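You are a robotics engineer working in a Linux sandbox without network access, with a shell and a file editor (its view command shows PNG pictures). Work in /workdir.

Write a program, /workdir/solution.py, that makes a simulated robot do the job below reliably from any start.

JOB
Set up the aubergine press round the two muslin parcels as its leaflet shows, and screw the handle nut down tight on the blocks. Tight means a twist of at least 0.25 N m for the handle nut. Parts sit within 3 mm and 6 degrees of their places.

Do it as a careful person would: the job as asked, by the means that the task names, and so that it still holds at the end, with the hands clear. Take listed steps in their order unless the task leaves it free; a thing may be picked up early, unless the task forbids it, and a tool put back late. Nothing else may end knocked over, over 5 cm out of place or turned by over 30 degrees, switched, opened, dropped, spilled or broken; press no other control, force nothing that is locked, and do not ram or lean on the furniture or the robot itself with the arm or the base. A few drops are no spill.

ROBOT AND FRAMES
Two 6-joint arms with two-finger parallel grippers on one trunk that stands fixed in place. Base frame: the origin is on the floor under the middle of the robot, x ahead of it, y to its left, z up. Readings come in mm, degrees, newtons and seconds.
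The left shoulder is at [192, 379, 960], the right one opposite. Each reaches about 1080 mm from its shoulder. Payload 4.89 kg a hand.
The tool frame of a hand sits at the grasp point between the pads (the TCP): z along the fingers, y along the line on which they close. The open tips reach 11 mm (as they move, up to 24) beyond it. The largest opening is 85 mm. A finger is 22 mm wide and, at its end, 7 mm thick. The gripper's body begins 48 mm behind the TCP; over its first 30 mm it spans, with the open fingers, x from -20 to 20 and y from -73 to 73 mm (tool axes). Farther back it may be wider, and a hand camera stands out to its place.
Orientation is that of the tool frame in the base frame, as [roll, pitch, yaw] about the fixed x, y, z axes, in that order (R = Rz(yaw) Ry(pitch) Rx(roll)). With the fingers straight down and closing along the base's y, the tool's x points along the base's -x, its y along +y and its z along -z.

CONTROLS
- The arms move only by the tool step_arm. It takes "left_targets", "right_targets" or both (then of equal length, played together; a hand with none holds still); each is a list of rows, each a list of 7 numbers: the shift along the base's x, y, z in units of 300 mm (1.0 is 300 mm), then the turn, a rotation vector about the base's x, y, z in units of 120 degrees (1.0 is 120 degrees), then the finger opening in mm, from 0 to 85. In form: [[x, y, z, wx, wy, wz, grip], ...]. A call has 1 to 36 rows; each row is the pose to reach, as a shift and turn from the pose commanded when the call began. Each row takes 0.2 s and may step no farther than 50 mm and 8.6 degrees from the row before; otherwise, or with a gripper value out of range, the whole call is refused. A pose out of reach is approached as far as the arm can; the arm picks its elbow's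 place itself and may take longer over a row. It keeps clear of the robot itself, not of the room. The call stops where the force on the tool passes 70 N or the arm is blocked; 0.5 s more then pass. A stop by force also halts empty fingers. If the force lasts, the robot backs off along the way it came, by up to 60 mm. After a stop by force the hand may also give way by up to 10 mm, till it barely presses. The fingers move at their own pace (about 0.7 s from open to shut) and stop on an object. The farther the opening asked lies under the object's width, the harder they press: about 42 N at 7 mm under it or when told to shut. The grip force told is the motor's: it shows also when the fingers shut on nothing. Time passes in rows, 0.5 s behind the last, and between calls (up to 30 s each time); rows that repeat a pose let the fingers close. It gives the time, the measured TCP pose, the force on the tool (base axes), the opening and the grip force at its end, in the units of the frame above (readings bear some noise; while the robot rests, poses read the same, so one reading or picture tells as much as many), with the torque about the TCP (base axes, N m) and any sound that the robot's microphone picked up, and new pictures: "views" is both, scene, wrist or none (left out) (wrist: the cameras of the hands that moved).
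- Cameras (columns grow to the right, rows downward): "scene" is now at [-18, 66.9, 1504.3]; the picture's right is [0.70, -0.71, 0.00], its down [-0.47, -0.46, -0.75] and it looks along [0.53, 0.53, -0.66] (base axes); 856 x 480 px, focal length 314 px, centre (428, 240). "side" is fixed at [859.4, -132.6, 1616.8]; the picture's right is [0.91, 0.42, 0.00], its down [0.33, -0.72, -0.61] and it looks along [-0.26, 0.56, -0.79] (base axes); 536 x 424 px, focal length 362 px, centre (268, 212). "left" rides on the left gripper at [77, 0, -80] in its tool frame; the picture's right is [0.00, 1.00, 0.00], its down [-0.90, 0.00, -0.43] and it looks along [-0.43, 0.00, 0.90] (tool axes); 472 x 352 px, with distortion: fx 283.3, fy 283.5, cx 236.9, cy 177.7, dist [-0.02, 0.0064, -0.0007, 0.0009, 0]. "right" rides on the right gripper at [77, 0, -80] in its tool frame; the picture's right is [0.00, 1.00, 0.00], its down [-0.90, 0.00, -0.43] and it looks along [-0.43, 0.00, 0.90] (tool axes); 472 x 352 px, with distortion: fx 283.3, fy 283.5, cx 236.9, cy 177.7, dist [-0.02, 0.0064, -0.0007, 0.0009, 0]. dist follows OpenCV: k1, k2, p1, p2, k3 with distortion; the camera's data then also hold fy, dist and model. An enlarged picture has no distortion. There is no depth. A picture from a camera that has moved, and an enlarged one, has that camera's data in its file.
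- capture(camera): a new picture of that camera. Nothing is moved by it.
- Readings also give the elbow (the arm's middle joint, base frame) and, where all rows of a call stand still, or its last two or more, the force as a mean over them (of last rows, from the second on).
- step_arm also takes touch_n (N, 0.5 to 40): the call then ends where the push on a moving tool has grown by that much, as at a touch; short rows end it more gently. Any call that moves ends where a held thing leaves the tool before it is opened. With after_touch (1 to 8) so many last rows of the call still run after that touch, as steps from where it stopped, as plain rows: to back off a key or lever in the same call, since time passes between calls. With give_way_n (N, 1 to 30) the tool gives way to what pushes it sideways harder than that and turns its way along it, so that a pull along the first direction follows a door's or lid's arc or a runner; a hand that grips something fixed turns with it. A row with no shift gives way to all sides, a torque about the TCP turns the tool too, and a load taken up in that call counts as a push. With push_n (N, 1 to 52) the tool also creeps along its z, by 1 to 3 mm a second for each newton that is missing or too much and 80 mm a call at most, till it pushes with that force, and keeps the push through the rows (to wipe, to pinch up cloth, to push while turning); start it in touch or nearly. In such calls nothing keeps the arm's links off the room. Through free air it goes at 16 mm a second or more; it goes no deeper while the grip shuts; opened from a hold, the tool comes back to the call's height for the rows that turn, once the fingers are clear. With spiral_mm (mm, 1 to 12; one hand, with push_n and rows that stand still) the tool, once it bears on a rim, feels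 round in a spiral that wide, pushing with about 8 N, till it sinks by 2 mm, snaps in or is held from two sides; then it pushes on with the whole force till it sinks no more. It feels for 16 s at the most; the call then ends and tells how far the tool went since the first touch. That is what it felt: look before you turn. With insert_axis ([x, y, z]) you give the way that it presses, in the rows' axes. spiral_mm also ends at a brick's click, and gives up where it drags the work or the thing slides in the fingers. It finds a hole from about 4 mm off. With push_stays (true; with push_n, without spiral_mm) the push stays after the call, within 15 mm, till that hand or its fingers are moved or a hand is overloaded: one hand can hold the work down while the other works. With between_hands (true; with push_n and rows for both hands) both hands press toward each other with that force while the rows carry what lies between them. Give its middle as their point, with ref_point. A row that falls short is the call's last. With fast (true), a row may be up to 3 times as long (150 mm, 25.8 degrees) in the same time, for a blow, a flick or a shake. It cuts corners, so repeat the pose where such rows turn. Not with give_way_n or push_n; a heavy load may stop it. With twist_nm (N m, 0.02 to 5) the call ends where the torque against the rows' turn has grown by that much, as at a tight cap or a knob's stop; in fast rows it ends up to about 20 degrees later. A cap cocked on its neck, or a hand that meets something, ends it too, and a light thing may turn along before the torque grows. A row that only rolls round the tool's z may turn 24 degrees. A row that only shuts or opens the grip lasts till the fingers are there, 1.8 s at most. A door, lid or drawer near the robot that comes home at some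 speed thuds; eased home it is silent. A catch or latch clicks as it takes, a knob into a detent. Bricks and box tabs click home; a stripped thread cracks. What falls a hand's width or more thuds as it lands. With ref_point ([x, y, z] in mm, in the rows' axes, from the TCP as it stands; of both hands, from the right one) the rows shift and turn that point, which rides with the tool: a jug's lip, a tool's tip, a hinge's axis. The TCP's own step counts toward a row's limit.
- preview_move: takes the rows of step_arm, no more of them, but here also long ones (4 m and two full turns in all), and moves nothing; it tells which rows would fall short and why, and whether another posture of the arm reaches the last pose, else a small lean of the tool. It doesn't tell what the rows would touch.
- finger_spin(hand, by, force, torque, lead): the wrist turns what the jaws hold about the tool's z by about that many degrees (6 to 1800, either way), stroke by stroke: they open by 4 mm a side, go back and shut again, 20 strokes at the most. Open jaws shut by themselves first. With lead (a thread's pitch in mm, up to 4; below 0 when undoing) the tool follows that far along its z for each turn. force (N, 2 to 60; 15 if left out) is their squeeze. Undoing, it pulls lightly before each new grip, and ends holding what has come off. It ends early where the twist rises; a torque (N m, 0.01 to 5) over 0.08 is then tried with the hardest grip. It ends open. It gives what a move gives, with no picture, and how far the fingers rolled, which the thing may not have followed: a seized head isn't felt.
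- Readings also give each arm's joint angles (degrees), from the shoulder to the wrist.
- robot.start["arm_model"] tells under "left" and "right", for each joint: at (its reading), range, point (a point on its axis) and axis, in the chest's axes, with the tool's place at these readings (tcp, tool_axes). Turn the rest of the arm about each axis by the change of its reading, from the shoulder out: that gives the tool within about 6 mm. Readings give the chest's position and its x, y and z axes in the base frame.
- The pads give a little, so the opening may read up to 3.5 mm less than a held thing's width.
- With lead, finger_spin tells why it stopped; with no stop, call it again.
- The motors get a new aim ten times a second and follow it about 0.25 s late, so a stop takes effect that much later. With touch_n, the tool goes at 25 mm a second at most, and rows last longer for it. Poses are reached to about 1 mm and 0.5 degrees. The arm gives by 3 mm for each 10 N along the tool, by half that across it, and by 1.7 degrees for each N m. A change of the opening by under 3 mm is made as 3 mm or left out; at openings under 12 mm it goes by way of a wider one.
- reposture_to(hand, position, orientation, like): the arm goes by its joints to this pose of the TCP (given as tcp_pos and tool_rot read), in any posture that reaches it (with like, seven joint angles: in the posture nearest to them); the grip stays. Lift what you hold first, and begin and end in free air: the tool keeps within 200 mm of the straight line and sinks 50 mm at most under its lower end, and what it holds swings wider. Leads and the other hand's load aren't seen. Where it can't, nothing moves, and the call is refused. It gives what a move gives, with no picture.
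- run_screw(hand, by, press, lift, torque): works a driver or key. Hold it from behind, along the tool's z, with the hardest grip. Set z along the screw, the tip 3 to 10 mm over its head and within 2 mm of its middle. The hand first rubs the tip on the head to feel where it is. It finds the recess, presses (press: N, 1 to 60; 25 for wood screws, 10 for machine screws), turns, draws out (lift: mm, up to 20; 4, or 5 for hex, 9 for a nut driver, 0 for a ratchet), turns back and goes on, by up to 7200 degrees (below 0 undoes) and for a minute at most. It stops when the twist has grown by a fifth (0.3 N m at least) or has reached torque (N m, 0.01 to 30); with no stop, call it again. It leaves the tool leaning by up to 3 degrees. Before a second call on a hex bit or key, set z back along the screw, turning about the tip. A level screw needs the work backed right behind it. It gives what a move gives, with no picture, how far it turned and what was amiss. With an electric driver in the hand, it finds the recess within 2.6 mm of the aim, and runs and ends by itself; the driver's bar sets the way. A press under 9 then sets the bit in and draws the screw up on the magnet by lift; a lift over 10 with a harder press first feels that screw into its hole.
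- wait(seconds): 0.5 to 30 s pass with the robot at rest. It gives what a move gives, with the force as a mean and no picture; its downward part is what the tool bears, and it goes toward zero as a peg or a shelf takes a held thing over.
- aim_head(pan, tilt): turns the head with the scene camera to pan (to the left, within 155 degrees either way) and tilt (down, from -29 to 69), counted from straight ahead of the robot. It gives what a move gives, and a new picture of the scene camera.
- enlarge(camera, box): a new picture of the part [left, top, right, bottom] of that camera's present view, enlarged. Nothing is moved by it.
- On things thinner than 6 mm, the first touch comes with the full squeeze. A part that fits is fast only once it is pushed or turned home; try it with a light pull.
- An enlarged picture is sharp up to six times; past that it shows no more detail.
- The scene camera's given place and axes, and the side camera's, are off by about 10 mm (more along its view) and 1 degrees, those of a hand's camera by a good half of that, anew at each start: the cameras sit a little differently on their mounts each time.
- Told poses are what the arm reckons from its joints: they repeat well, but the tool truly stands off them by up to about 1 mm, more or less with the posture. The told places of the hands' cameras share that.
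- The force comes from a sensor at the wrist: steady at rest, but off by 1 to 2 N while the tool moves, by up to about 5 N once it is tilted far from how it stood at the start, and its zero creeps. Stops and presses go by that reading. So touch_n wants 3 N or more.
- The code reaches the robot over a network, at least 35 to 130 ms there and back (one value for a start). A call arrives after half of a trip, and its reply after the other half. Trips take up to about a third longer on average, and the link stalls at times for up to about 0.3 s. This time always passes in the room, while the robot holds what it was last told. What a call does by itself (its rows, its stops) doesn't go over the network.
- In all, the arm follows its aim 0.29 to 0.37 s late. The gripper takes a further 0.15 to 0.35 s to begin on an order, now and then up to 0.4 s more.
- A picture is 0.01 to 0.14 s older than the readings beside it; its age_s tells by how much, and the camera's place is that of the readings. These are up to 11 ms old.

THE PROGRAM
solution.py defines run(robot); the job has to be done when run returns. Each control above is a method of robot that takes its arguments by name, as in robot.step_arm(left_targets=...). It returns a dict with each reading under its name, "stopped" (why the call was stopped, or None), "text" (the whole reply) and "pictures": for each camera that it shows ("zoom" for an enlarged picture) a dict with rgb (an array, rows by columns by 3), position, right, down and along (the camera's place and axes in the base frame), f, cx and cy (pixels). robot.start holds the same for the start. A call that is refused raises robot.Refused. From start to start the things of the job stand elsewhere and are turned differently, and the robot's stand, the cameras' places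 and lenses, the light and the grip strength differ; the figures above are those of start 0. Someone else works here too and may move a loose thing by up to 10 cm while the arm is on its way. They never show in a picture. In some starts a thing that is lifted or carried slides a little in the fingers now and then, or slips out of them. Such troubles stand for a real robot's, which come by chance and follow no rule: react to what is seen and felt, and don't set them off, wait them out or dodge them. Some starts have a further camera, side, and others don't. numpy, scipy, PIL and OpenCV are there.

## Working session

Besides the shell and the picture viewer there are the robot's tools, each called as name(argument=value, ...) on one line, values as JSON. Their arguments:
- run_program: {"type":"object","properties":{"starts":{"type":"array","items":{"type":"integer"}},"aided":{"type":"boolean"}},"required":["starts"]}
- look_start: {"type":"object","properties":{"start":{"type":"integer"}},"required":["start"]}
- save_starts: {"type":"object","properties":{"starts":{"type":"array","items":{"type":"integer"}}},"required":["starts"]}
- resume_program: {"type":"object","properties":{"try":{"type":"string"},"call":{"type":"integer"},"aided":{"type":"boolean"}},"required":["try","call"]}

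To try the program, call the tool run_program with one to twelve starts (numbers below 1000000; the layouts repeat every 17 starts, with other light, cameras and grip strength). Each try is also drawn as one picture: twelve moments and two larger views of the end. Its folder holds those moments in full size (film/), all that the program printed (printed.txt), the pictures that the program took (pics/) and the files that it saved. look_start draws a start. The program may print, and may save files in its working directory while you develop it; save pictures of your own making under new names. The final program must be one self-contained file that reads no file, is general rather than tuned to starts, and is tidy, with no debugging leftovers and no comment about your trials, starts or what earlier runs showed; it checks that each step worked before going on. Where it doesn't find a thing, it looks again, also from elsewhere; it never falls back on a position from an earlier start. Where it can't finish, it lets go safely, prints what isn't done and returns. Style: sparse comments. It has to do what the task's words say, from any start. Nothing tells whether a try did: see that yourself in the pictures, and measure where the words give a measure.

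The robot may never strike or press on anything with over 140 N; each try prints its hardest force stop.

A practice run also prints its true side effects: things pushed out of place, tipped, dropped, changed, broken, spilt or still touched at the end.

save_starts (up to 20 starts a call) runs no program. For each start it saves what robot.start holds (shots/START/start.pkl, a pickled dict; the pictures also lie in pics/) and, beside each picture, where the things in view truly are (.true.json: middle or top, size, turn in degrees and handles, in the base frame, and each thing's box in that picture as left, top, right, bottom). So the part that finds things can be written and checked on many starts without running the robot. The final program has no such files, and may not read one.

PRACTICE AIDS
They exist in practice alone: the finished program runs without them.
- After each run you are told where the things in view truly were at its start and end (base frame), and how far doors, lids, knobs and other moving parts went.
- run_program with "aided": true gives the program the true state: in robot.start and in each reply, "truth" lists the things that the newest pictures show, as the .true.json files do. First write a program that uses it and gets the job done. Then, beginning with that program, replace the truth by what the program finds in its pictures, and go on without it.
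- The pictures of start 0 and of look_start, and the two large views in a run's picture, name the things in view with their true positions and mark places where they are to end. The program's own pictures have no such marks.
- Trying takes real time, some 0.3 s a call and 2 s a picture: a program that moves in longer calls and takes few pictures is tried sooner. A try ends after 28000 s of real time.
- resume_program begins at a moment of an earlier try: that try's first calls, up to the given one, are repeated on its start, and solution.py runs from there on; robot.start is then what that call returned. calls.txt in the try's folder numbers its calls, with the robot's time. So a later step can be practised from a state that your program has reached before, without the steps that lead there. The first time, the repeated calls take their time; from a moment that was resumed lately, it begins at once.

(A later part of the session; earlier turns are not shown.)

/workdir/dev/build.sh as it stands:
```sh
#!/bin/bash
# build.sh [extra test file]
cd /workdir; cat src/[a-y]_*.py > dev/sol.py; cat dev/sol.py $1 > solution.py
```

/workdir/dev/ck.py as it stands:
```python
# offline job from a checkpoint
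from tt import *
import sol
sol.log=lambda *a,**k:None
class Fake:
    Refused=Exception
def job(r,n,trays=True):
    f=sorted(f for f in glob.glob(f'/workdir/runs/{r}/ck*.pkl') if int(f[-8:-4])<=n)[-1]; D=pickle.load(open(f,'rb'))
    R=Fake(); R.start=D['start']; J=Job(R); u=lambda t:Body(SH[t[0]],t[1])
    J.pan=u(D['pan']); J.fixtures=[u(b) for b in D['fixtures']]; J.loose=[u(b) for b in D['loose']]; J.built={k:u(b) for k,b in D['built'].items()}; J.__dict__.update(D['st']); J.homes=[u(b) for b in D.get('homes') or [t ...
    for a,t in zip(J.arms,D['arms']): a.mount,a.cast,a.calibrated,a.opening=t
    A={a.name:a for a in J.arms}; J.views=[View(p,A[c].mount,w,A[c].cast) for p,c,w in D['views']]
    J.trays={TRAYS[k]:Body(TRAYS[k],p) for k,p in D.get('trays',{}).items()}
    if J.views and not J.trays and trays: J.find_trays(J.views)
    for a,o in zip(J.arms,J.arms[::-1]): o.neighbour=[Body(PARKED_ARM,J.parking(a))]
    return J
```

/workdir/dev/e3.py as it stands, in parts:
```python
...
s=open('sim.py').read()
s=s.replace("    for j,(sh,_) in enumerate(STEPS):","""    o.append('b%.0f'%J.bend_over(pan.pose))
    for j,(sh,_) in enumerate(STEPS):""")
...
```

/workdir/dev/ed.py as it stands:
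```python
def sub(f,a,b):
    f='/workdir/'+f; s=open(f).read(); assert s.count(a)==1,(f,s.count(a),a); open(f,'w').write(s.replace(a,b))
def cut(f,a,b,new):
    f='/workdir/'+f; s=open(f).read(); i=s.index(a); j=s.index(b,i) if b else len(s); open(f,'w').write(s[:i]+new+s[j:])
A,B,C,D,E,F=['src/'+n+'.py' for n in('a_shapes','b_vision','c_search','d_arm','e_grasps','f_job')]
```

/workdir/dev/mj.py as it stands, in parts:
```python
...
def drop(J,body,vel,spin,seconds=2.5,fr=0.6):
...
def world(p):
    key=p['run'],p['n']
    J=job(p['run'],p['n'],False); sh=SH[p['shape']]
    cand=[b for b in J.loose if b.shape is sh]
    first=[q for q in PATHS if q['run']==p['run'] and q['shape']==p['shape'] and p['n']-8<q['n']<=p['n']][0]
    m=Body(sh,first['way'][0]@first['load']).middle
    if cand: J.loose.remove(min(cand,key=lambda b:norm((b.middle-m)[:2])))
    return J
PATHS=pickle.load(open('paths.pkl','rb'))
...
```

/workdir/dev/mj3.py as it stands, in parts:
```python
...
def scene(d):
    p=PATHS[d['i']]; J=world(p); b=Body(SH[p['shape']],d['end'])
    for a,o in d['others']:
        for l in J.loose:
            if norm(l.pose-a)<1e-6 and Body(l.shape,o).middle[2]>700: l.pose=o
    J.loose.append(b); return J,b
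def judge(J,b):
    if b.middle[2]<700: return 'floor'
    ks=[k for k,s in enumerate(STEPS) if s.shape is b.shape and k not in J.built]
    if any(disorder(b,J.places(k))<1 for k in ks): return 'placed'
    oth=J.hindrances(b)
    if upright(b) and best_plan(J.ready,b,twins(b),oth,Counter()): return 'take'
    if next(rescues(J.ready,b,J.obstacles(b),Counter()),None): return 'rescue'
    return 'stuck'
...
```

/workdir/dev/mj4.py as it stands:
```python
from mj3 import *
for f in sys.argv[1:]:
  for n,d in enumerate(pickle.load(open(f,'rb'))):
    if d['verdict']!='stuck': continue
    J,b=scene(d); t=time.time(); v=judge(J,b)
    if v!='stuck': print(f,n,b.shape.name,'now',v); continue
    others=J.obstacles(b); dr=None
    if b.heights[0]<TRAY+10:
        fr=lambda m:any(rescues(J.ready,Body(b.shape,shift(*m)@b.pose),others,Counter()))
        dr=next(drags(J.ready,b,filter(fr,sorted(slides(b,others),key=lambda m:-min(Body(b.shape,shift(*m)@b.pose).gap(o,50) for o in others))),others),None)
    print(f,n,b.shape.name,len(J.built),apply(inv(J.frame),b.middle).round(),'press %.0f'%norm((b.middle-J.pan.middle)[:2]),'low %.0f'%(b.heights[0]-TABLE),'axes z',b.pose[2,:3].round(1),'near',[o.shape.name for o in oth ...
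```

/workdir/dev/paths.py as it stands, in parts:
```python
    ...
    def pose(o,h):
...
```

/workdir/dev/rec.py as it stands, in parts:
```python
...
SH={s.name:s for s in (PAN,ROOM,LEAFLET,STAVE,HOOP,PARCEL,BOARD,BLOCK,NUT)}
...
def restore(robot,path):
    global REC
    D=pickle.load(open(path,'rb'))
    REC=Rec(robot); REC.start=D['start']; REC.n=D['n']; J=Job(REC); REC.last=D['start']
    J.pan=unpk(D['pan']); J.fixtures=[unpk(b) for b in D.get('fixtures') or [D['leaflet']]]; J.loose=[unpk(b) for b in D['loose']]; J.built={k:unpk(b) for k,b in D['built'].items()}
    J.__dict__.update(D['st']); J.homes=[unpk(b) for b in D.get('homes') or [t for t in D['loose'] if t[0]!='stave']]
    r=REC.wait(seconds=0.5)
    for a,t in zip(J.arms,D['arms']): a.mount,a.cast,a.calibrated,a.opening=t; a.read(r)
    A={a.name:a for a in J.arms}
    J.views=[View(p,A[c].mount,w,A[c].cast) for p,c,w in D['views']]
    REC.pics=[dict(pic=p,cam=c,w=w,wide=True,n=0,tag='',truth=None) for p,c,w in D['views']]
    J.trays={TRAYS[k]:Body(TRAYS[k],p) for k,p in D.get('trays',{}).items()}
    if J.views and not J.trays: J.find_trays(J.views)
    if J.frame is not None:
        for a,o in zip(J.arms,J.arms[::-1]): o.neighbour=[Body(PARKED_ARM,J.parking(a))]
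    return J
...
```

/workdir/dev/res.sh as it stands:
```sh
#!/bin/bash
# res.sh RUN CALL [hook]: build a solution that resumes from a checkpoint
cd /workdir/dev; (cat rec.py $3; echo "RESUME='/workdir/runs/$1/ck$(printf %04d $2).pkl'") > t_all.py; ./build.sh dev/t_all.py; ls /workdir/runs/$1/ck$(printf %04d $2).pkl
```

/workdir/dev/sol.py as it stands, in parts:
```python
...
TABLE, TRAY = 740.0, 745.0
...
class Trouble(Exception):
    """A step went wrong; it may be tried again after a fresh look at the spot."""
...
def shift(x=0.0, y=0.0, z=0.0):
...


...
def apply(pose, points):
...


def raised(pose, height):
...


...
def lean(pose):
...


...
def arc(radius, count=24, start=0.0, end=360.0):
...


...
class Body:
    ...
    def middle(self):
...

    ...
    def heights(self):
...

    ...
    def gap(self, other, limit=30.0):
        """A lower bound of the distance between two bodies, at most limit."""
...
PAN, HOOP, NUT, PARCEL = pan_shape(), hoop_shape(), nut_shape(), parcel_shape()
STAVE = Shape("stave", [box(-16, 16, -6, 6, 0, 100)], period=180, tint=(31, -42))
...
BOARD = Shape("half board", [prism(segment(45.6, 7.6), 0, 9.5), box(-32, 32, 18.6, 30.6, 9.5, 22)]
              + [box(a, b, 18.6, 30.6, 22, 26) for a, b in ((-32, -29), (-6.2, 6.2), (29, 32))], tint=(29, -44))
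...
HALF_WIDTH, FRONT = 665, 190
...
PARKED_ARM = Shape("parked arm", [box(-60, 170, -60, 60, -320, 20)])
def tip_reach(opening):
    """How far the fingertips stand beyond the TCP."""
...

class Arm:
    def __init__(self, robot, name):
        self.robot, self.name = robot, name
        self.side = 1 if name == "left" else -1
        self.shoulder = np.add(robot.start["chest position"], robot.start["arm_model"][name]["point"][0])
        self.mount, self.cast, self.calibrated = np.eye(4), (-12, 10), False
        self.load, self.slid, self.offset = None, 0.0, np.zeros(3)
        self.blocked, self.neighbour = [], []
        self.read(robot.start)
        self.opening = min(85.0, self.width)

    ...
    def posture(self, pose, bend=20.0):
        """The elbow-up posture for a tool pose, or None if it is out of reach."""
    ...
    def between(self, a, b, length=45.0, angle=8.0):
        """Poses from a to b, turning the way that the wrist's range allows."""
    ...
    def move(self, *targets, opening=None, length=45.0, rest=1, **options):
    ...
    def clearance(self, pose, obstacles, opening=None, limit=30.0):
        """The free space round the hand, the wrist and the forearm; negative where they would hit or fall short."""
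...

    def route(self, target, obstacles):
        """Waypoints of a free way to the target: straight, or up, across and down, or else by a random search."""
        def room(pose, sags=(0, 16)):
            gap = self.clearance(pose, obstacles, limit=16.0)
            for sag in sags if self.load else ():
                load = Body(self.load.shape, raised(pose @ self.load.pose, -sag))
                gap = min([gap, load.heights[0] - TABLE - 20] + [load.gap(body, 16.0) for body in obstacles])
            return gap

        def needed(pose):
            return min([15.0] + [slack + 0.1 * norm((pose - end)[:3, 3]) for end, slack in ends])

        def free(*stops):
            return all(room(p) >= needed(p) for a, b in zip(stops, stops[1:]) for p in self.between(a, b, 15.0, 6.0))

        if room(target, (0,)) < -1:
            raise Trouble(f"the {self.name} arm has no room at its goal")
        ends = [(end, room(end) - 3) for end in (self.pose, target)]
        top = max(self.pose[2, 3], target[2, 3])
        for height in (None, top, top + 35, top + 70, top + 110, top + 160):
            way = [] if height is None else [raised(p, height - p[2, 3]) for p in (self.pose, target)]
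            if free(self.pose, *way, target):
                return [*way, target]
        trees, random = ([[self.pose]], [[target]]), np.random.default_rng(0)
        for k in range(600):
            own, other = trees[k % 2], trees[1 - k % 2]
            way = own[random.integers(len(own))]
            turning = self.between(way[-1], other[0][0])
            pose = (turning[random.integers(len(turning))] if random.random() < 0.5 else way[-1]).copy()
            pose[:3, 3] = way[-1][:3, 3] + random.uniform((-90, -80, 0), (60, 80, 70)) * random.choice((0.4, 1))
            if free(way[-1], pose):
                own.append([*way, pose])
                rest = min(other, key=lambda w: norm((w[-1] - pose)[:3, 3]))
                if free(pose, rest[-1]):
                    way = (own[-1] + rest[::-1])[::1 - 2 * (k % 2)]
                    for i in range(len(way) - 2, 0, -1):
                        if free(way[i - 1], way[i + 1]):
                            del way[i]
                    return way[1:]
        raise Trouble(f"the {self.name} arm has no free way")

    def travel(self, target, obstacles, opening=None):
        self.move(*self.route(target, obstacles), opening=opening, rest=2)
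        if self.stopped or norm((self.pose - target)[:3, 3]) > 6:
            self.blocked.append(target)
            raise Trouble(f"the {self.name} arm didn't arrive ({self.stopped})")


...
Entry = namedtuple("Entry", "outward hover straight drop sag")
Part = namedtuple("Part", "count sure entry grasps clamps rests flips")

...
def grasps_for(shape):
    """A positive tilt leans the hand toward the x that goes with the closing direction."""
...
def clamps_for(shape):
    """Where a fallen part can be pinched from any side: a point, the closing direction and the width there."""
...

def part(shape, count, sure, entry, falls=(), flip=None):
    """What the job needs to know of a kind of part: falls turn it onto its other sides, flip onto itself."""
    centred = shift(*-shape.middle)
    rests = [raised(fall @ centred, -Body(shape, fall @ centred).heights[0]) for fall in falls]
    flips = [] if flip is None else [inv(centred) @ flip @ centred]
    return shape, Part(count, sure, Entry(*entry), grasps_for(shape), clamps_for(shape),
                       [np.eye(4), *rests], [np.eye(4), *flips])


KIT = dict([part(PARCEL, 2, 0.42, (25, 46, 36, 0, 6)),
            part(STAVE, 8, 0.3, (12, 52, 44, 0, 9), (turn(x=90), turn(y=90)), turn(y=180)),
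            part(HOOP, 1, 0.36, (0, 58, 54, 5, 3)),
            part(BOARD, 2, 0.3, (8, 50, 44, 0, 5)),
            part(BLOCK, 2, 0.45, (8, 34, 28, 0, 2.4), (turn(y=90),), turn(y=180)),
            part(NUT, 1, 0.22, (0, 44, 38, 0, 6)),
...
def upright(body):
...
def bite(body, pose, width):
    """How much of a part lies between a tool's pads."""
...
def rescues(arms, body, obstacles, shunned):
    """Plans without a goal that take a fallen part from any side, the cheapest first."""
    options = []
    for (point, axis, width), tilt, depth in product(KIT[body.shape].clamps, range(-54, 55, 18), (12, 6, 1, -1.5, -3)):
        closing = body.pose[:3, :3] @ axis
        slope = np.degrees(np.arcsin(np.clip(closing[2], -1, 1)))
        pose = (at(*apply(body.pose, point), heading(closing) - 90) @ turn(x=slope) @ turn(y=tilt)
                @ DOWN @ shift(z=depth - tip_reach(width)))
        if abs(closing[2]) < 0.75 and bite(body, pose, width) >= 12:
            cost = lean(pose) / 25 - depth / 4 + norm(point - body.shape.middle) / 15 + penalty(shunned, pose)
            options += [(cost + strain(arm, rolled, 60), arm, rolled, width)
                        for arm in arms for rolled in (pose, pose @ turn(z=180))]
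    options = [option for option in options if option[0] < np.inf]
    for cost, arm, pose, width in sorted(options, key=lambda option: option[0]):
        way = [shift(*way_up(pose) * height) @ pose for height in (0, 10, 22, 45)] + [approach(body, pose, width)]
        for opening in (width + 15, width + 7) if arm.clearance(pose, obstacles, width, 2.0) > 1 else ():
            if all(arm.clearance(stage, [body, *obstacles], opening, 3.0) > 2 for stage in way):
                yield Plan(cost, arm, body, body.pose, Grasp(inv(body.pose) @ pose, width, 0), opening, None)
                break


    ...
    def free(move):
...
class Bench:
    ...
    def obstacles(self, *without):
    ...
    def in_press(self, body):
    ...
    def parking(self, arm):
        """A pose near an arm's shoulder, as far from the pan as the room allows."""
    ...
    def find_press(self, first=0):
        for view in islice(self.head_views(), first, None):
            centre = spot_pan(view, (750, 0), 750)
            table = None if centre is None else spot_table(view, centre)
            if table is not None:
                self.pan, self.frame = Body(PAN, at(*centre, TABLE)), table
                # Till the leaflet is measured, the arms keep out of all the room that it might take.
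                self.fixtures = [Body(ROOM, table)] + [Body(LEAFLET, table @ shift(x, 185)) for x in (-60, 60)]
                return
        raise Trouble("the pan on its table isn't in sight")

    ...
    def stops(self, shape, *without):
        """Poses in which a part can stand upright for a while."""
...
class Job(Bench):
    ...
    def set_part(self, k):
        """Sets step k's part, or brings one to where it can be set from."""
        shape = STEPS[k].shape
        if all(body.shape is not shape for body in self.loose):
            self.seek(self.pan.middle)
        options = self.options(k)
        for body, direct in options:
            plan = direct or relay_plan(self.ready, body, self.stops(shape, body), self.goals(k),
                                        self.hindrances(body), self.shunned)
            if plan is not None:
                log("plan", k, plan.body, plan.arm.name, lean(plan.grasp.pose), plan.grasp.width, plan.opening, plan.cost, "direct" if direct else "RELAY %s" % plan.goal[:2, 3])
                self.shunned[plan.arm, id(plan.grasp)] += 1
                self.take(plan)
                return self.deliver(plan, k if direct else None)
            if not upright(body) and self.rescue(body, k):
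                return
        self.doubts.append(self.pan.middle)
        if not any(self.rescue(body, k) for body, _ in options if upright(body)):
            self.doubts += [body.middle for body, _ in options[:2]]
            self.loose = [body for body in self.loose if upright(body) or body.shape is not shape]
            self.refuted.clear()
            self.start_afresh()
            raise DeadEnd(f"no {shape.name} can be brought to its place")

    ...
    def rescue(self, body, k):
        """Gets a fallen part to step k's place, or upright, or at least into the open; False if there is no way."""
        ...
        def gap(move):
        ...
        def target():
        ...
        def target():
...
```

```bash
cd /workdir/dev; cat > p20.py <<'E'
from ed import *
sub(E,'''Part = namedtuple("Part", "count sure entry grasps clamps rests flips")''','''Part = namedtuple("Part", "count sure entry grasps clamps spare_clamps rests flips")''')
sub(E,'''def part(shape, count''','''def spare_clamps_for(shape):
    """Less firm clamps, near a part's edges, for when little of it is free."""
    _, y, z = np.eye(3)
    if shape is STAVE:
        return [((a, 0, h), y, 12) for a in (-12, 12) for h in (4, 25, 50, 75, 96)]
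    if shape is PARCEL:
        return ([((a, 25, h), y, 34.5) for a in (-19, 0, 19) for h in (8, 26, 44)]
                + [((*point, 26), z, 53) for point in [*arc(36, 5, 25, 155), (-16, 13), (16, 13)]])
    if shape is BOARD:
        return ([((*point, 4.7), z, 9.5) for point in [*arc(40, 9, 18, 162), (-20, 13), (0, 13), (20, 13)]]
                + [((a, 24.6, 21), y, 12) for a in (-27, 0, 27)])
    return []


def part(shape, count''')
sub(E,'''grasps_for(shape), clamps_for(shape),
''','''grasps_for(shape), clamps_for(shape), spare_clamps_for(shape),
''')
sub(E,'''    """Plans without a goal that take a fallen part from any side, the cheapest first."""
    options = []
    for (point, axis, width), tilt, depth in product(KIT[body.shape].clamps, range(-54, 55, 18), (12, 6, 1, -1.5, -3)):
''','''    """Plans without a goal that take a fallen part from any side, the surest first."""
    part = KIT[body.shape]
    yield from clampings(arms, body, part.clamps, range(-54, 55, 18), obstacles, shunned)
    yield from clampings(arms, body, part.clamps + part.spare_clamps, range(-45, 46, 18), obstacles, shunned)


def clampings(arms, body, clamps, tilts, obstacles, shunned):
    options = []
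    for (point, axis, width), tilt, depth in product(clamps, tilts, (12, 6, 1, -1.5, -3)):
''')
E
python3 p20.py; ./build.sh dev/rec.py
export OMP_NUM_THREADS=1 OPENBLAS_NUM_THREADS=1; (python3 mj4.py drops1.pkl > m1.txt 2>&1 & python3 mj4.py drops2.pkl > m2.txt 2>&1; wait); cat m1.txt m2.txt | cut -c1-150
cat > o4.py <<'E'
from ck import *
J=job('047_start78',290)
b=[b for b in J.loose if b.shape is BOARD and lean(b.pose)>10][0]
for r in islice(rescues(J.ready,b,J.obstacles(b),Counter()),6): print(r.arm.name,round(lean(b.pose@r.grasp.pose)),round(r.cost,1),r.opening,apply(r.grasp.pose,(0,0,tip_reach(r.grasp.width))),bite(b,b.pose@r.grasp.pose,r.grasp.width))
E
python3 o4.py
```

```text
drops1.pkl 42 stave 8 [ -6. -26.  32.] press 62 low 26 axes z [ 0. -1.  0.] near ['pan', 'stave'] STUCK 6s
drops1.pkl 60 half board now rescue
drops1.pkl 74 parcel now rescue
drops1.pkl 93 stave 2 [-199.   68.   24.] press 212 low 5 axes z [-0.  -1.  -0.3] near ['hoop', 'tray'] DRAG 10s
drops1.pkl 99 half board now rescue
drops1.pkl 106 parcel now rescue
drops1.pkl 108 parcel 0 [295. 164.  27.] press 304 low -0 axes z [ 0.3 -0.9 -0.4] near ['tray'] STUCK 10s
drops1.pkl 155 parcel now rescue
drops1.pkl 184 stave 4 [-406.  157.   14.] press 386 low -0 axes z [ 0.5  0.9 -0. ] near ['tray'] STUCK 12s
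drops1.pkl 201 stave 9 [124.  22.  12.] press 109 low -0 axes z [-0.3  1.   0. ] near ['pan', 'tray'] DRAG 13s
drops1.pkl 209 stave 6 [-193.  214.   16.] press 286 low -0 axes z [ 1.  0. -0.] near [] DRAG 12s
drops1.pkl 261 stave now rescue
drops1.pkl 264 parcel 1 [  8. -54.  55.] press 43 low 25 axes z [-0.   0.6  0.8] near ['pan'] STUCK 2s
drops1.pkl 269 parcel now rescue
drops1.pkl 277 parcel 0 [-70. 161.  18.] press 168 low -0 axes z [0. 1. 0.] near [] DRAG 3s
drops1.pkl 311 parcel now rescue
drops1.pkl 354 parcel now rescue
drops1.pkl 379 parcel now rescue
drops1.pkl 399 stave 4 [-308.  146.   18.] press 292 low 4 axes z [ 0.3 -1.  -0.1] near ['leaflet', 'tray'] DRAG 5s
drops1.pkl 409 half board now rescue
drops1.pkl 414 stave 4 [-367.  291.    6.] press 463 low -0 axes z [0. 1. 0.] near ['room'] STUCK 20s
drops1.pkl 435 parcel now rescue
drops1.pkl 462 half board now rescue
drops1.pkl 469 stave 4 [-130.  -14.    6.] press 141 low -0 axes z [ 0. -1. -0.] near ['tray'] DRAG 13s
drops1.pkl 475 stave 2 [108. -60.   6.] press 120 low -0 axes z [ 0. -1.  0.] near ['tray'] DRAG 11s
drops1.pkl 479 stave 3 [-394.   22.    6.] press 425 low -0 axes z [-0.  1. -0.] near ['tray'] DRAG 6s
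drops2.pkl 3 parcel 0 [211. 156.  25.] press 280 low -0 axes z [ 0.   0.9 -0.3] near ['tray'] STUCK 12s
drops2.pkl 7 stave 3 [-212.  -10.   27.] press 209 low 5 axes z [0.3 0.9 0.2] near ['hoop'] DRAG 41s
drops2.pkl 26 parcel now rescue
drops2.pkl 28 parcel 1 [-18.  16.  55.] press 28 low 25 axes z [-0.   0.6  0.8] near ['pan'] STUCK 1s
drops2.pkl 52 half board now rescue
drops2.pkl 67 half board now rescue
drops2.pkl 105 half board now rescue
drops2.pkl 142 stave 7 [-239.  224.   13.] press 318 low -0 axes z [-0.2  1.   0.1] near ['leaflet', 'tray'] STUCK 8s
drops2.pkl 146 stave now rescue
drops2.pkl 185 parcel 0 [171.  76.  33.] press 239 low 5 axes z [-0.   0.8  0.6] near ['half board'] STUCK 9s
drops2.pkl 252 parcel 1 [  1. -32.  55.] press 27 low 25 axes z [0.  0.7 0.8] near ['pan'] STUCK 2s
drops2.pkl 314 stave 2 [-225.  176.   21.] press 298 low 1 axes z [ 0.2 -1.   0.2] near ['stave', 'tray'] DRAG 5s
drops2.pkl 315 stave 2 [-254.  123.   26.] press 236 low 5 axes z [0.7 0.7 0.1] near ['stave', 'tray'] STUCK 54s
drops2.pkl 318 stave 8 [-82.   9.   6.] press 107 low -0 axes z [ 0. -1. -0.] near ['pan', 'tray'] DRAG 11s
drops2.pkl 409 stave 8 [-101.  -37.   22.] press 118 low -0 axes z [ 0.8 -0.5  0.1] near ['pan', 'tray'] DRAG 15s
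drops2.pkl 450 stave 2 [-271.  269.    6.] press 351 low -0 axes z [-0. -1. -0.] near ['room'] DRAG 4s
```

```bash
cd /workdir/dev; cat > p21.py <<'E'
from ed import *
sub(E,'range(-45, 46, 18), obstacles','range(-54, 55, 9), obstacles')
sub(E,'abs(closing[2]) < 0.75 and','abs(closing[2]) < 0.85 and')
sub(E,'arc(40, 9, 18, 162)','arc(41, 11, 20, 160)')
E
python3 p21.py; ./build.sh dev/rec.py; time python3 o4.py
export OMP_NUM_THREADS=1 OPENBLAS_NUM_THREADS=1; (python3 mj4.py drops1.pkl > m1.txt 2>&1 & python3 mj4.py drops2.pkl > m2.txt 2>&1; wait); cat m1.txt m2.txt | grep -v "now resc" | cut -c1-150

```

```text
right 41 3.9 16.5 [-20.86  38.73   4.7 ] 18
right 41 4.1 16.5 [-20.86  38.73   4.7 ] 18
left 41 5.2 16.5 [-20.86  38.73   4.7 ] 18
left 41 6.6 16.5 [-20.86  38.73   4.7 ] 18
drops1.pkl 42 stave 8 [ -6. -26.  32.] press 62 low 26 axes z [ 0. -1.  0.] near ['pan', 'stave'] STUCK 8s
drops1.pkl 93 stave 2 [-199.   68.   24.] press 212 low 5 axes z [-0.  -1.  -0.3] near ['hoop', 'tray'] DRAG 10s
drops1.pkl 108 parcel 0 [295. 164.  27.] press 304 low -0 axes z [ 0.3 -0.9 -0.4] near ['tray'] STUCK 17s
drops1.pkl 184 stave 4 [-406.  157.   14.] press 386 low -0 axes z [ 0.5  0.9 -0. ] near ['tray'] STUCK 17s
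drops1.pkl 201 stave 9 [124.  22.  12.] press 109 low -0 axes z [-0.3  1.   0. ] near ['pan', 'tray'] DRAG 15s
drops1.pkl 209 stave 6 [-193.  214.   16.] press 286 low -0 axes z [ 1.  0. -0.] near [] DRAG 21s
drops1.pkl 277 parcel 0 [-70. 161.  18.] press 168 low -0 axes z [0. 1. 0.] near [] DRAG 4s
drops1.pkl 399 stave 4 [-308.  146.   18.] press 292 low 4 axes z [ 0.3 -1.  -0.1] near ['leaflet', 'tray'] DRAG 6s
drops1.pkl 414 stave 4 [-367.  291.    6.] press 463 low -0 axes z [0. 1. 0.] near ['room'] STUCK 25s
drops1.pkl 469 stave 4 [-130.  -14.    6.] press 141 low -0 axes z [ 0. -1. -0.] near ['tray'] DRAG 13s
drops1.pkl 475 stave 2 [108. -60.   6.] press 120 low -0 axes z [ 0. -1.  0.] near ['tray'] DRAG 12s
drops1.pkl 479 stave 3 [-394.   22.    6.] press 425 low -0 axes z [-0.  1. -0.] near ['tray'] DRAG 6s
drops2.pkl 3 parcel 0 [211. 156.  25.] press 280 low -0 axes z [ 0.   0.9 -0.3] near ['tray'] STUCK 19s
drops2.pkl 7 stave 3 [-212.  -10.   27.] press 209 low 5 axes z [0.3 0.9 0.2] near ['hoop'] DRAG 55s
drops2.pkl 142 stave 7 [-239.  224.   13.] press 318 low -0 axes z [-0.2  1.   0.1] near ['leaflet', 'tray'] STUCK 11s
drops2.pkl 314 stave 2 [-225.  176.   21.] press 298 low 1 axes z [ 0.2 -1.   0.2] near ['stave', 'tray'] DRAG 6s
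drops2.pkl 315 stave 2 [-254.  123.   26.] press 236 low 5 axes z [0.7 0.7 0.1] near ['stave', 'tray'] STUCK 66s
drops2.pkl 318 stave 8 [-82.   9.   6.] press 107 low -0 axes z [ 0. -1. -0.] near ['pan', 'tray'] DRAG 11s
drops2.pkl 450 stave 2 [-271.  269.    6.] press 351 low -0 axes z [-0. -1. -0.] near ['room'] DRAG 4s
real	0m14.071s
user	0m14.556s
sys	0m0.032s
```

```bash
cd /workdir/dev; cat > p22.py <<'E'
from ed import *
sub(F,'''        if not any(self.rescue(body, k) for body, _ in options if upright(body)):
''','''        jammed = any(self.in_press(body) and not upright(body) for body in self.loose)
        if jammed or not any(self.rescue(body, k) for body, _ in options if upright(body)):
''')
E
python3 p22.py; printf '\nCAP=900; STOP=13\n' > hook_c.py; ./res.sh 047_start78 290 hook_c.py; sed -n 286,292p ../runs/047_start78/calls.txt
```

```text
/workdir/runs/047_start78/ck0290.pkl
286 664.4 s step_arm
287 664.4 s enlarge
288 668.6 s step_arm
289 668.6 s enlarge
290 672.6 s step_arm
291 672.6 s enlarge
292 708.1 s step_arm
```

resume_program(try="047_start78", call=290, aided=true)

```text
start 78: the program ran to its end; ended at 794 s after 54 calls; force stops 0; side effects: none; picture: runs/048_start78/film.png
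truly, at the start (base frame, mm): red press pan middle [832.0, -106.0, 813.0], turned 88.0 degrees; basket stave middle [734.0, 49.0, 795.0], turned 156.0 degrees; basket stave middle [813.0, 250.0, 795.0], turned -21.0 degrees; basket stave middle [789.0, 49.0, 795.0], turned 106.0 degrees; basket stave middle [841.0, 56.0, 795.0], turned -92.0 degrees; basket stave middle [918.0, 234.0, 795.0], turned -92.0 degrees; basket stave middle [766.0, 257.0, 795.0], turned 14.0 degrees; basket stave middle [866.0, 106.0, 795.0], turned 74.0 degrees; basket stave middle [911.0, 54.0, 795.0], turned -92.0 degrees; steel hoop middle [732.0, 151.0, 754.0], turned -92.0 degrees; muslin parcel middle [919.0, -305.0, 771.0], turned -111.0 degrees; half board middle [839.0, -320.0, 758.0], turned -94.0 degrees; pressing block middle [748.0, -298.0, 757.0], turned -35.0 degrees; muslin parcel middle [901.0, -440.0, 771.0], turned -94.0 degrees; half board middle [832.0, -436.0, 758.0], turned -94.0 degrees; pressing block middle [725.0, -364.0, 757.0], turned 85.0 degrees
truly, at the end (base frame, mm): red press pan middle [832.0, -106.0, 813.0], turned 88.0 degrees; basket stave middle [859.0, -146.0, 802.0], turned -138.0 degrees; basket stave middle [825.0, -52.0, 802.0], turned -2.0 degrees; basket stave middle [877.0, -108.0, 802.0], turned 88.0 degrees; basket stave middle [786.0, -67.0, 802.0], turned 42.0 degrees; basket stave middle [862.0, -69.0, 802.0], turned -48.0 degrees; basket stave middle [769.0, -103.0, 802.0], turned -93.0 degrees; basket stave middle [783.0, -142.0, 802.0], turned 133.0 degrees; basket stave middle [820.0, -160.0, 802.0], turned -3.0 degrees; steel hoop middle [823.0, -106.0, 845.0], turned -31.0 degrees; muslin parcel middle [797.0, -105.0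, 792.0], turned 89.0 degrees; half board middle [795.0, -105.0, 831.0], turned 88.0 degrees; pressing block middle [748.0, -298.0, 757.0], turned -35.0 degrees; muslin parcel middle [848.0, -107.0, 792.0], turned -92.0 degrees; half board middle [849.0, -107.0, 831.0], turned -92.0 degrees; pressing block middle [725.0, -364.0, 757.0], turned 85.0 degrees
reached 13 ["the half board isn't where it was"]
```

```bash
cd /workdir/dev; cut -c1-170 ../runs/048_start78/log.txt | grep -v "other\| pan " | head -50
```

```text
 291  674s === ck 11
 291  674s rescue half board(799.1,-110.8,857.3|104.7 lean 49.3) 0.65 right 40.74 9.50 16.50 PASS False [692.25  54.78 834.93] 45.00 12 [ 677.76 -147.29  740.  ]
 294  706s look half board(799.2,-111.0,857.3|104.9 lean 49.3) [ 0.1  -0.19  0.  ] 0.92
 295  710s down [ 0.07 -1.02  0.83  0.04  0.11 -0.13] [ 3.1  0.7 -1. ] None
 295  710s bite 28 18
 296  710s look half board(799.2,-111.0,857.3|105.4 lean 49.3) [-0.   -0.03  0.  ] 0.95
 297  712s grip 0.00 32.30 [ 2.9  0.6 -1. ]
 299  716s TROUBLE the half board isn't where it was
 304  723s === ck 11
 310  732s tray [0.19 0.6  0.01] 0.94
 310  732s find_pan pan(831.3,-107.1,812.5|87.5 lean 0.0) 0.81
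 316  744s   in press half board(797.9,-116.0,830.6|111.0 lean 0.5) 0.71 [  1.3  -11.07   0.13] 23.77
 316  744s review 11 5
 316  744s === ck 11
 316  744s plan 11 half board(797.9,-116.0,830.6|111.0 lean 0.5) right 0.00 12.40 28.40 0.42 direct
 318  751s look half board(798.8,-115.9,830.6|110.7 lean 0.5) [0.93 0.19 0.  ] 0.93
 319  754s down [-0.12  0.02  0.75  0.02  0.23 -0.24] [-0.1  0.2  0.4] None
 320  754s look half board(799.0,-115.8,830.6|110.4 lean 0.5) [0.17 0.05 0.  ] 0.90
 321  756s grip 12.80 33.30 [-0.3 -0.7  2.3]
 323  757s hold [-0.16  0.09 -0.01  0.06  0.   -0.1 ] 0.78 12.80 [-0.   1.5] 0.77 0.77
 325  760s hold [ 0.09  0.23 -0.09  0.12 -0.   -0.04] 0.79 12.80 [-0.   1.5] 0.76 0.75
 326  765s set [-0.26  0.11 -0.32 -0.03  0.05  0.15] [ 0.4 -0.8  0.9] [ 0.11  0.04 -0.03] stopped in row 18 (right
 327  765s seat [ 0.26 -0.14  0.  ] 0.13 height 0.55 0.82
 330  769s placed 11 [ 0.05 -0.11 -0.08] 0.30 0.85
 330  769s === ck 12
 330  769s plan 12 half board(831.5,-436.5,758.0|-93.6 lean 0.0) right 0.00 12.40 28.40 0.38 direct
 332  774s look half board(831.9,-436.3,758.0|-93.7 lean 0.0) [0.38 0.17 0.  ] 0.92
 333  777s down [-0.28  0.29  1.19 -0.2  -0.    0.27] [ 0.1  0.3 -1.1] None
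 334  777s look half board(832.3,-436.2,758.0|-93.9 lean 0.0) [0.48 0.13 0.  ] 0.96
 335  779s grip 12.80 31.90 [ 0.5 -0.7  0.6]
 337  780s hold [-0.68 -0.09  0.04 -0.07  0.03 -0.09] 0.95 12.80 [-0.  0.] 0.84 0.85
 339  785s hold [-0.09 -0.04  0.03 -0.03  0.01 -0.03] 0.90 12.80 [-0.  0.] 0.83 0.83
 340  790s set [-0.   -0.07 -0.74  0.06 -0.1  -0.2 ] [-0.3 -0.8  5.3] [ 0.07  0.14 -0.01] None
 341  790s seat [ 0.29 -0.31  0.  ] 0.29 height 0.87 0.90
 344  794s placed 12 [ 0.02 -0.27  0.24] 0.60 0.93
 344  794s === ck 13
```

```bash
cd /workdir/dev; ./build.sh dev/rec.py; cat > mj5.py <<'E'
from mj3 import *
rnd=np.random.default_rng(int(sys.argv[1])); OUT=[]; S=defaultdict(Counter); t=time.time()
while time.time()-t<520:
    name=rnd.choice(['half board','half board','block','handle nut','stave','stave','parcel','hoop'])
    c=[i for i,p in enumerate(PATHS) if p['shape']==name and len(p['way'])>8]; i=rnd.choice(c); p=PATHS[i]; J=world(p)
    ks=[k for k in range(1,len(p['way'])) if norm((Body(SH[name],p['way'][k]@p['load']).middle-J.pan.middle)[:2])<85 and norm(p['way'][k]-p['way'][k-1])>1]
    if not ks: continue
    k=rnd.choice(ks); a,b=p['way'][k-1],p['way'][k]; P=b.copy(); P[:3,3]=a[:3,3]+rnd.random()*(b-a)[:3,3]; body=Body(SH[name],P@p['load'])
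    if min(map(body.gap,J.obstacles()))<0: continue
    free,out=drop(J,body,(b-a)[:3,3]*5,rnd.normal(size=3)*1.5,fr=rnd.uniform(.5,1))
    d=dict(i=i,start=body.pose,end=out[0],others=[]); J,b=scene(d); d['inpress']=bool(J.in_press(b))
    d['verdict']=judge(J,b) if d['inpress'] else 'floor' if b.middle[2]<700 else 'out'; S[name][d['verdict']]+=1; OUT.append(d)
    if d['verdict']=='stuck': print(len(OUT)-1,name,len(J.built),'press %.0f'%norm((b.middle-J.pan.middle)[:2]),'z',(np.array(b.heights)-TABLE).round(),'axes z',b.pose[2,:3].round(1),'near',[o.shape.name for o in J.obstacles(b) if b.gap(o)<3])
pickle.dump(OUT,open('drops%s.pkl'%sys.argv[1],'wb'))
for k in S: print(k,dict(S[k]))
E
export OMP_NUM_THREADS=1 OPENBLAS_NUM_THREADS=1; (python3 mj5.py 3 > m1.txt 2>&1 & python3 mj5.py 4 > m2.txt 2>&1; wait); cat m1.txt m2.txt | cut -c1-170
```

```text
36 half board 12 press 20 z [ 78. 127.] axes z [ 0.3 -0.4  0.9] near ['pan', 'parcel', 'stave', 'stave', 'stave', 'stave', 'hoop']
67 half board 11 press 37 z [ 77. 129.] axes z [-0.4 -0.7  0.6] near ['pan', 'parcel', 'stave', 'stave', 'stave', 'hoop']
199 half board 11 press 37 z [ 78. 128.] axes z [-0.4 -0.4  0.9] near ['pan', 'parcel', 'stave', 'stave', 'stave', 'hoop']
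252 half board 11 press 38 z [ 77. 131.] axes z [-0.4 -0.4  0.8] near ['pan', 'parcel', 'stave', 'stave', 'stave', 'hoop']
260 half board 12 press 19 z [ 77. 117.] axes z [-0.2 -0.2  1. ] near ['pan', 'parcel', 'stave', 'stave', 'stave', 'stave']
407 half board 12 press 20 z [ 78. 143.] axes z [-0.5  0.4  0.8] near ['parcel', 'stave', 'stave', 'hoop']
564 block 14 press 22 z [ 99. 131.] axes z [-1.   0.1 -0.3] near ['pan', 'stave', 'stave', 'hoop', 'half board']
566 block 13 press 19 z [ 98. 129.] axes z [ 0.9 -0.   0.4] near ['pan', 'stave', 'stave', 'hoop', 'half board', 'half board']
848 half board 12 press 19 z [ 77. 142.] axes z [-0.4  0.4  0.8] near ['parcel', 'stave', 'stave', 'hoop']
parcel {'take': 24, 'out': 40, 'floor': 8, 'rescue': 10, 'placed': 1}
half board {'rescue': 88, 'take': 54, 'placed': 14, 'out': 49, 'stuck': 7, 'floor': 3}
stave {'rescue': 68, 'take': 31, 'out': 108, 'floor': 1}
hoop {'out': 39, 'take': 27, 'rescue': 46, 'placed': 4}
handle nut {'rescue': 51, 'out': 51, 'take': 5, 'floor': 2}
block {'rescue': 61, 'take': 27, 'out': 27, 'placed': 1, 'stuck': 2}
482 block 14 press 34 z [ 87. 145.] axes z [-0.5 -0.4  0.8] near ['stave', 'stave', 'hoop', 'half board', 'half board']
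522 block 14 press 26 z [ 99. 132.] axes z [0.3 0.1 1. ] near ['pan', 'stave', 'stave', 'hoop', 'half board', 'half board']
644 half board 11 press 27 z [ 78. 126.] axes z [ 0.3 -0.3  0.9] near ['pan', 'parcel', 'stave', 'stave', 'stave', 'hoop']
727 half board 11 press 36 z [ 77. 108.] axes z [-0.   0.2  1. ] near ['parcel', 'stave', 'stave', 'stave']
735 half board 12 press 21 z [ 78. 134.] axes z [ 0.5 -0.4  0.8] near ['pan', 'parcel', 'stave', 'stave', 'hoop']
stave {'rescue': 67, 'out': 102, 'floor': 1, 'take': 26}
half board {'take': 64, 'out': 40, 'rescue': 75, 'placed': 10, 'stuck': 3}
handle nut {'out': 52, 'rescue': 45, 'floor': 2, 'take': 7}
hoop {'rescue': 46, 'take': 30, 'out': 39, 'placed': 1}
block {'rescue': 53, 'out': 24, 'take': 16, 'placed': 1, 'stuck': 2}
parcel {'out': 53, 'take': 32, 'rescue': 8, 'floor': 3}
```

```bash
cd /workdir/dev; cp -r ../src src_048; cat > p23.py <<'E'
from ed import *
cut(D,'    def route(self','    def travel(','''    def route(self, target, obstacles):
        """Waypoints of a free way to the target; a load goes low and keeps away from the table's edge."""
        def room(pose, sags=(0, 16)):
            gap = self.clearance(pose, obstacles, limit=16.0)
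            for sag in sags if self.load else ():
                load = Body(self.load.shape, raised(pose @ self.load.pose, -sag))
                gap = min([gap, load.heights[0] - TABLE - 20] + [load.gap(body, 16.0) for body in obstacles])
            return gap

        def needed(pose):
            return min([15.0] + [slack + 0.1 * norm((pose - end)[:3, 3]) for end, slack in ends])

        def free(*stops):
            poses = [p for a, b in zip(stops, stops[1:]) for p in self.between(a, b, 15.0, 6.0)]
            return all(room(p) >= needed(p) for first in (0, 2, 1, 3) for p in poses[::-1][first::4])

        def inland(pose):
            return apply(inv(self.table) @ pose @ self.load.pose, self.load.shape.middle)[1] if self.load else 0

        if room(target, (0,)) < -1:
            raise Trouble(f"the {self.name} arm has no room at its goal")
        ends = [(end, room(end) - 3) for end in (self.pose, target)]
        least = min(inland(self.pose), inland(target), 140 - FRONT)
        for way in detours(self.pose, target, self.load is not None):
            if min(map(inland, way)) >= least and free(self.pose, *way):
                return way
        trees, random = ([[self.pose]], [[target]]), np.random.default_rng(0)
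        for k in range(900):
            own, other = trees[k % 2], trees[1 - k % 2]
            way = own[random.integers(len(own))]
            turning = self.between(way[-1], other[0][0])
            pose = (turning[random.integers(len(turning))] if random.random() < 0.5 else way[-1]).copy()
            pose[:3, 3] = way[-1][:3, 3] + random.uniform((-90, -80, 0), (60, 80, 70)) * random.choice((0.4, 1))
            if inland(pose) >= least - k / 4 and free(way[-1], pose):
                own.append([*way, pose])
                rest = min(other, key=lambda w: norm((w[-1] - pose)[:3, 3]))
                if free(pose, rest[-1]):
                    way = (own[-1] + rest[::-1])[::1 - 2 * (k % 2)]
                    for i in range(len(way) - 2, 0, -1):
                        if free(way[i - 1], way[i + 1]):
                            del way[i]
                    return way[1:]
        raise Trouble(f"the {self.name} arm has no free way")

''')
sub(D,'''class Arm:
''','''def detours(start, target, low):
    """Simple ways to a target, the lowest first: straight, over what lies between and, to stay low, round it."""
    yield [target]
    offsets = sorted([(0, 0), *arc(45, 8), *arc(100, 12)], key=lambda p: norm(p) + norm((target - start)[:2, 3] + p))
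    for rise in (0, 25, 50, 80, 110, 135, 160) if low else (0, 35, 70, 110, 160):
        first, last = (raised(p, max(start[2, 3], target[2, 3]) + rise - p[2, 3]) for p in (start, target))
        for offset in offsets if low else ():
            yield [shift(*offset) @ last, target]
        yield [first, last, target]


class Arm:
''')
sub(D,'self.blocked, self.neighbour = [], []','self.blocked, self.neighbour, self.table = [], [], None')
sub(F,'''TABLE)), table
''','''TABLE)), table
                for arm in self.arms:
                    arm.table = table
''')
sub('dev/rec.py',"o.neighbour=[Body(PARKED_ARM,J.parking(a))]","o.neighbour=[Body(PARKED_ARM,J.parking(a))]; o.table=J.frame")
sub('dev/ck.py',"o.neighbour=[Body(PARKED_ARM,J.parking(a))]","o.neighbour=[Body(PARKED_ARM,J.parking(a))]; o.table=J.frame")
E
python3 p23.py; ./build.sh dev/rec.py
cat > rt.py <<'E'
# re-plan the recorded loaded travels
from mj import *
part=int(sys.argv[1]); OUT={}; T=[]
for i,p in enumerate(PATHS):
    if i%2!=part or len(p['way'])<8 or norm((p['way'][-1]-p['way'][0])[:2,3])<40: continue
    J=world(p); a=[a for a in J.arms if a.name==p['hand']][0]; sh=SH[p['shape']]
    a.pose=p['way'][0]; a.load=Body(sh,p['load']); a.opening=a.width=dict(stave=4,parcel=26,hoop=8,block=64).get(p['shape'],4 if sh is BOARD else 21); t=time.time()
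    try: W=a.route(p['way'][-1],J.obstacles())
    except Trouble as e: print(i,p['run'],p['n'],p['shape'],e); continue
    T.append(time.time()-t); P=[a.pose]
    for w in W: P+=a.between(P[-1],w)
    OUT[i]=(np.array(P+P[-1:]*2),len(W),T[-1])
pickle.dump(OUT,open('rt%d.pkl'%part,'wb')); print(len(T),np.percentile(T,[50,90,100]))
E
export OMP_NUM_THREADS=1 OPENBLAS_NUM_THREADS=1; (python3 rt.py 0 > m1.txt 2>&1 & python3 rt.py 1 > m2.txt 2>&1; wait); cat m1.txt m2.txt | cut -c1-170
cat > rt2.py <<'E'
from mj import *
N={**pickle.load(open('rt0.pkl','rb')),**pickle.load(open('rt1.pkl','rb'))}; Fr={}
for name in ('parcel','stave','hoop','half board','block','handle nut'):
  for new in (0,1):
    Y=[];Z=[];L=[]
    for i,(W,nw,t) in N.items():
        p=PATHS[i]
        if p['shape']!=name: continue
        if p['run'] not in Fr: Fr[p['run']]=pickle.load(open(sorted(glob.glob(f"/workdir/runs/{p['run']}/ck*.pkl"))[-1],'rb'))['st']['frame']
        B=[Body(SH[name],w@p['load']) for w in (W if new else p['way'])]
        M=apply(inv(Fr[p['run']]),np.array([b.middle for b in B])); Y+=list(M[:,1]); Z+=[b.heights[0]-TABLE for b in B]; L.append(len(B))
    print(name,'new' if new else 'old',len(L),'rows %.1f'%np.mean(L),'y',np.percentile(Y,[0,2,10]).round(),'bottom',np.percentile(Z,[10,50,90,100]).round(),'mean %.0f'%np.mean(Z),*([Counter(N[i][1] for i in N if PATHS[i]['shape']==name)] if new else []))
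E
python3 rt2.py
```

```text
229 [0.34 1.63 2.79]
169 [0.3  1.71 5.35]
parcel old 57 rows 18.5 y [-109.  -65.  -25.] bottom [ 63. 106. 181. 231.] mean 123
parcel new 57 rows 18.4 y [-109.  -63.  -29.] bottom [ 62.  76. 177. 229.] mean 97 Counter({1: 23, 2: 19, 3: 15})
stave old 194 rows 19.9 y [-194. -133.  -86.] bottom [ 64.  84. 166. 268.] mean 101
stave new 194 rows 19.8 y [-153.  -93.  -55.] bottom [ 64.  85. 172. 331.] mean 104 Counter({2: 73, 3: 51, 1: 39, 4: 28, 5: 3})
hoop old 25 rows 18.6 y [-77. -75. -61.] bottom [150. 194. 195. 195.] mean 177
hoop new 25 rows 18.5 y [-77. -75. -58.] bottom [102. 184. 185. 194.] mean 162 Counter({3: 19, 1: 6})
half board old 51 rows 18.6 y [-109. -104.  -46.] bottom [ 69. 162. 163. 224.] mean 144
half board new 51 rows 17.8 y [-109. -104.  -48.] bottom [ 65. 128. 171. 199.] mean 123 Counter({2: 39, 3: 9, 1: 3})
block old 46 rows 16.6 y [-131. -100.  -70.] bottom [ 99. 168. 169. 173.] mean 150
block new 46 rows 16.1 y [-131.  -90.  -68.] bottom [ 78. 134. 183. 194.] mean 132 Counter({2: 35, 3: 11})
handle nut old 25 rows 19.4 y [-107. -100.  -85.] bottom [141. 179. 179. 179.] mean 168
handle nut new 25 rows 17.2 y [-107.  -93.  -74.] bottom [ 77. 141. 179. 200.] mean 136 Counter({2: 22, 1: 3})
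```

```bash
cd /workdir/dev; cat > p24.py <<'E'
from ed import *
sub(D,'''        for offset in offsets if low else ():
            yield [shift(*offset) @ last, target]
        yield [first, last, target]
''','''        for lift, offset in product(([], [first]), offsets) if low else [([first], (0, 0))]:
            yield [*lift, shift(*offset) @ last, target]
''')
sub(D,'''self.move(*self.route(target, obstacles), opening=opening, rest=2)''','''self.move(*np.repeat(self.route(target, obstacles), 2, axis=0), opening=opening)''')
E
python3 p24.py; ./build.sh dev/rec.py
export OMP_NUM_THREADS=1 OPENBLAS_NUM_THREADS=1; (python3 rt.py 0 > m1.txt 2>&1 & python3 rt.py 1 > m2.txt 2>&1; wait); cat m1.txt m2.txt | cut -c1-170; python3 rt2.py | grep new
cat > rt3.py <<'E'
from mj import *
N={**pickle.load(open('rt0.pkl','rb')),**pickle.load(open('rt1.pkl','rb'))}
for i,(W,nw,t) in N.items():
    p=PATHS[i]
    if nw>3:
        J=world(p); I=inv(J.frame); B=[Body(SH[p['shape']],w@p['load']) for w in W]; a=[a for a in J.arms if a.name==p['hand']][0]
        print(i,p['run'],p['hand'],len(J.built),apply(I,B[0].middle).round(),apply(I,B[-1].middle).round(),'pan',apply(I,J.pan.middle)[:2].round(),'top %.0f'%max(b.heights[0]-TABLE for b in B),'lean %.0f %.0f'%(lean(W[0]),lean(W[-1])),[(round(q.bend),round(q.roll)) for q in map(lambda w:a.posture(w,5),W[[0,-1]])],'%.1fs'%t)
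E
python3 rt3.py
```

```text
229 [0.51 1.64 3.89]
169 [0.46 1.93 5.83]
parcel new 57 rows 18.3 y [-109.  -63.  -28.] bottom [ 62.  75. 169. 229.] mean 95 Counter({1: 23, 2: 19, 3: 15})
stave new 194 rows 18.9 y [-153.  -94.  -55.] bottom [ 64.  90. 167. 331.] mean 106 Counter({3: 88, 2: 53, 1: 39, 4: 13, 5: 1})
hoop new 25 rows 18.5 y [-77. -75. -58.] bottom [102. 184. 185. 194.] mean 162 Counter({3: 19, 1: 6})
half board new 51 rows 17.7 y [-109. -104.  -48.] bottom [ 65. 128. 163. 199.] mean 123 Counter({2: 39, 3: 9, 1: 3})
block new 46 rows 16.6 y [-131.  -94.  -71.] bottom [ 80. 135. 165. 169.] mean 132 Counter({2: 30, 3: 16})
handle nut new 25 rows 17.2 y [-107.  -93.  -74.] bottom [ 77. 141. 179. 200.] mean 136 Counter({2: 22, 1: 3})
18 040_start46 left 8 [-353.  178.  115.] [ -2. -60. 114.] pan [-9. -3.] top 190 lean 0 0 [(34, 90), (58, 53)] 2.0s
118 040_start49 right 5 [-122.   -8.  116.] [102.  76. 114.] pan [37. 45.] top 239 lean 10 10 [(26, -90), (56, -18)] 3.6s
122 040_start49 right 6 [ 34. -95. 109.] [ 63. 107. 114.] pan [37. 45.] top 186 lean 10 10 [(84, 22), (32, -62)] 2.6s
232 040_start52 left 9 [-291.  208.  110.] [ 58. -51. 114.] pan [ 10. -14.] top 193 lean 30 30 [(53, -9), (29, -88)] 1.5s
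350 040_start56 left 8 [-252.   94.  115.] [ -4. -23. 114.] pan [-12.  33.] top 331 lean 0 0 [(50, -78), (56, 62)] 2.1s
480 044_start60 left 3 [-322.  177.   95.] [ -2. -65. 113.] pan [31. -2.] top 210 lean 0 8 [(24, 90), (62, -84)] 2.2s
269 040_start54 left 2 [-212.  162.  114.] [ 81.  44. 114.] pan [15. 37.] top 184 lean 30 30 [(33, 87), (39, -30)] 3.4s
281 040_start54 left 8 [-152.  126.  114.] [ 15. -22. 114.] pan [17. 36.] top 154 lean 10 10 [(35, 53), (47, 64)] 1.7s
553 044_start62 left 4 [-352.   28.  115.] [  8. -86. 114.] pan [  9. -11.] top 190 lean 0 0 [(73, -12), (68, 64)] 2.2s
597 044_start63 left 8 [-323.  123.  115.] [  0. -78. 114.] pan [ -6. -23.] top 190 lean 0 0 [(44, -82), (58, 53)] 2.2s
635 044_start64 right 8 [-22. -62. 110.] [-16. 134. 114.] pan [-23.  76.] top 173 lean 10 10 [(90, -48), (39, -74)] 2.5s
671 044_start65 left 9 [-288.  189.  110.] [ 36.   5. 114.] pan [ -9. -37.] top 231 lean 30 30 [(19, -58), (33, -68)] 5.8s
699 044_start66 right 5 [-138.  -22.  115.] [ 82.  65. 114.] pan [17. 34.] top 239 lean 10 10 [(26, -90), (55, -18)] 3.5s
703 044_start66 right 6 [  17. -107.  110.] [ 43.  96. 114.] pan [18. 34.] top 186 lean 10 10 [(84, 23), (33, -62)] 2.7s
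```

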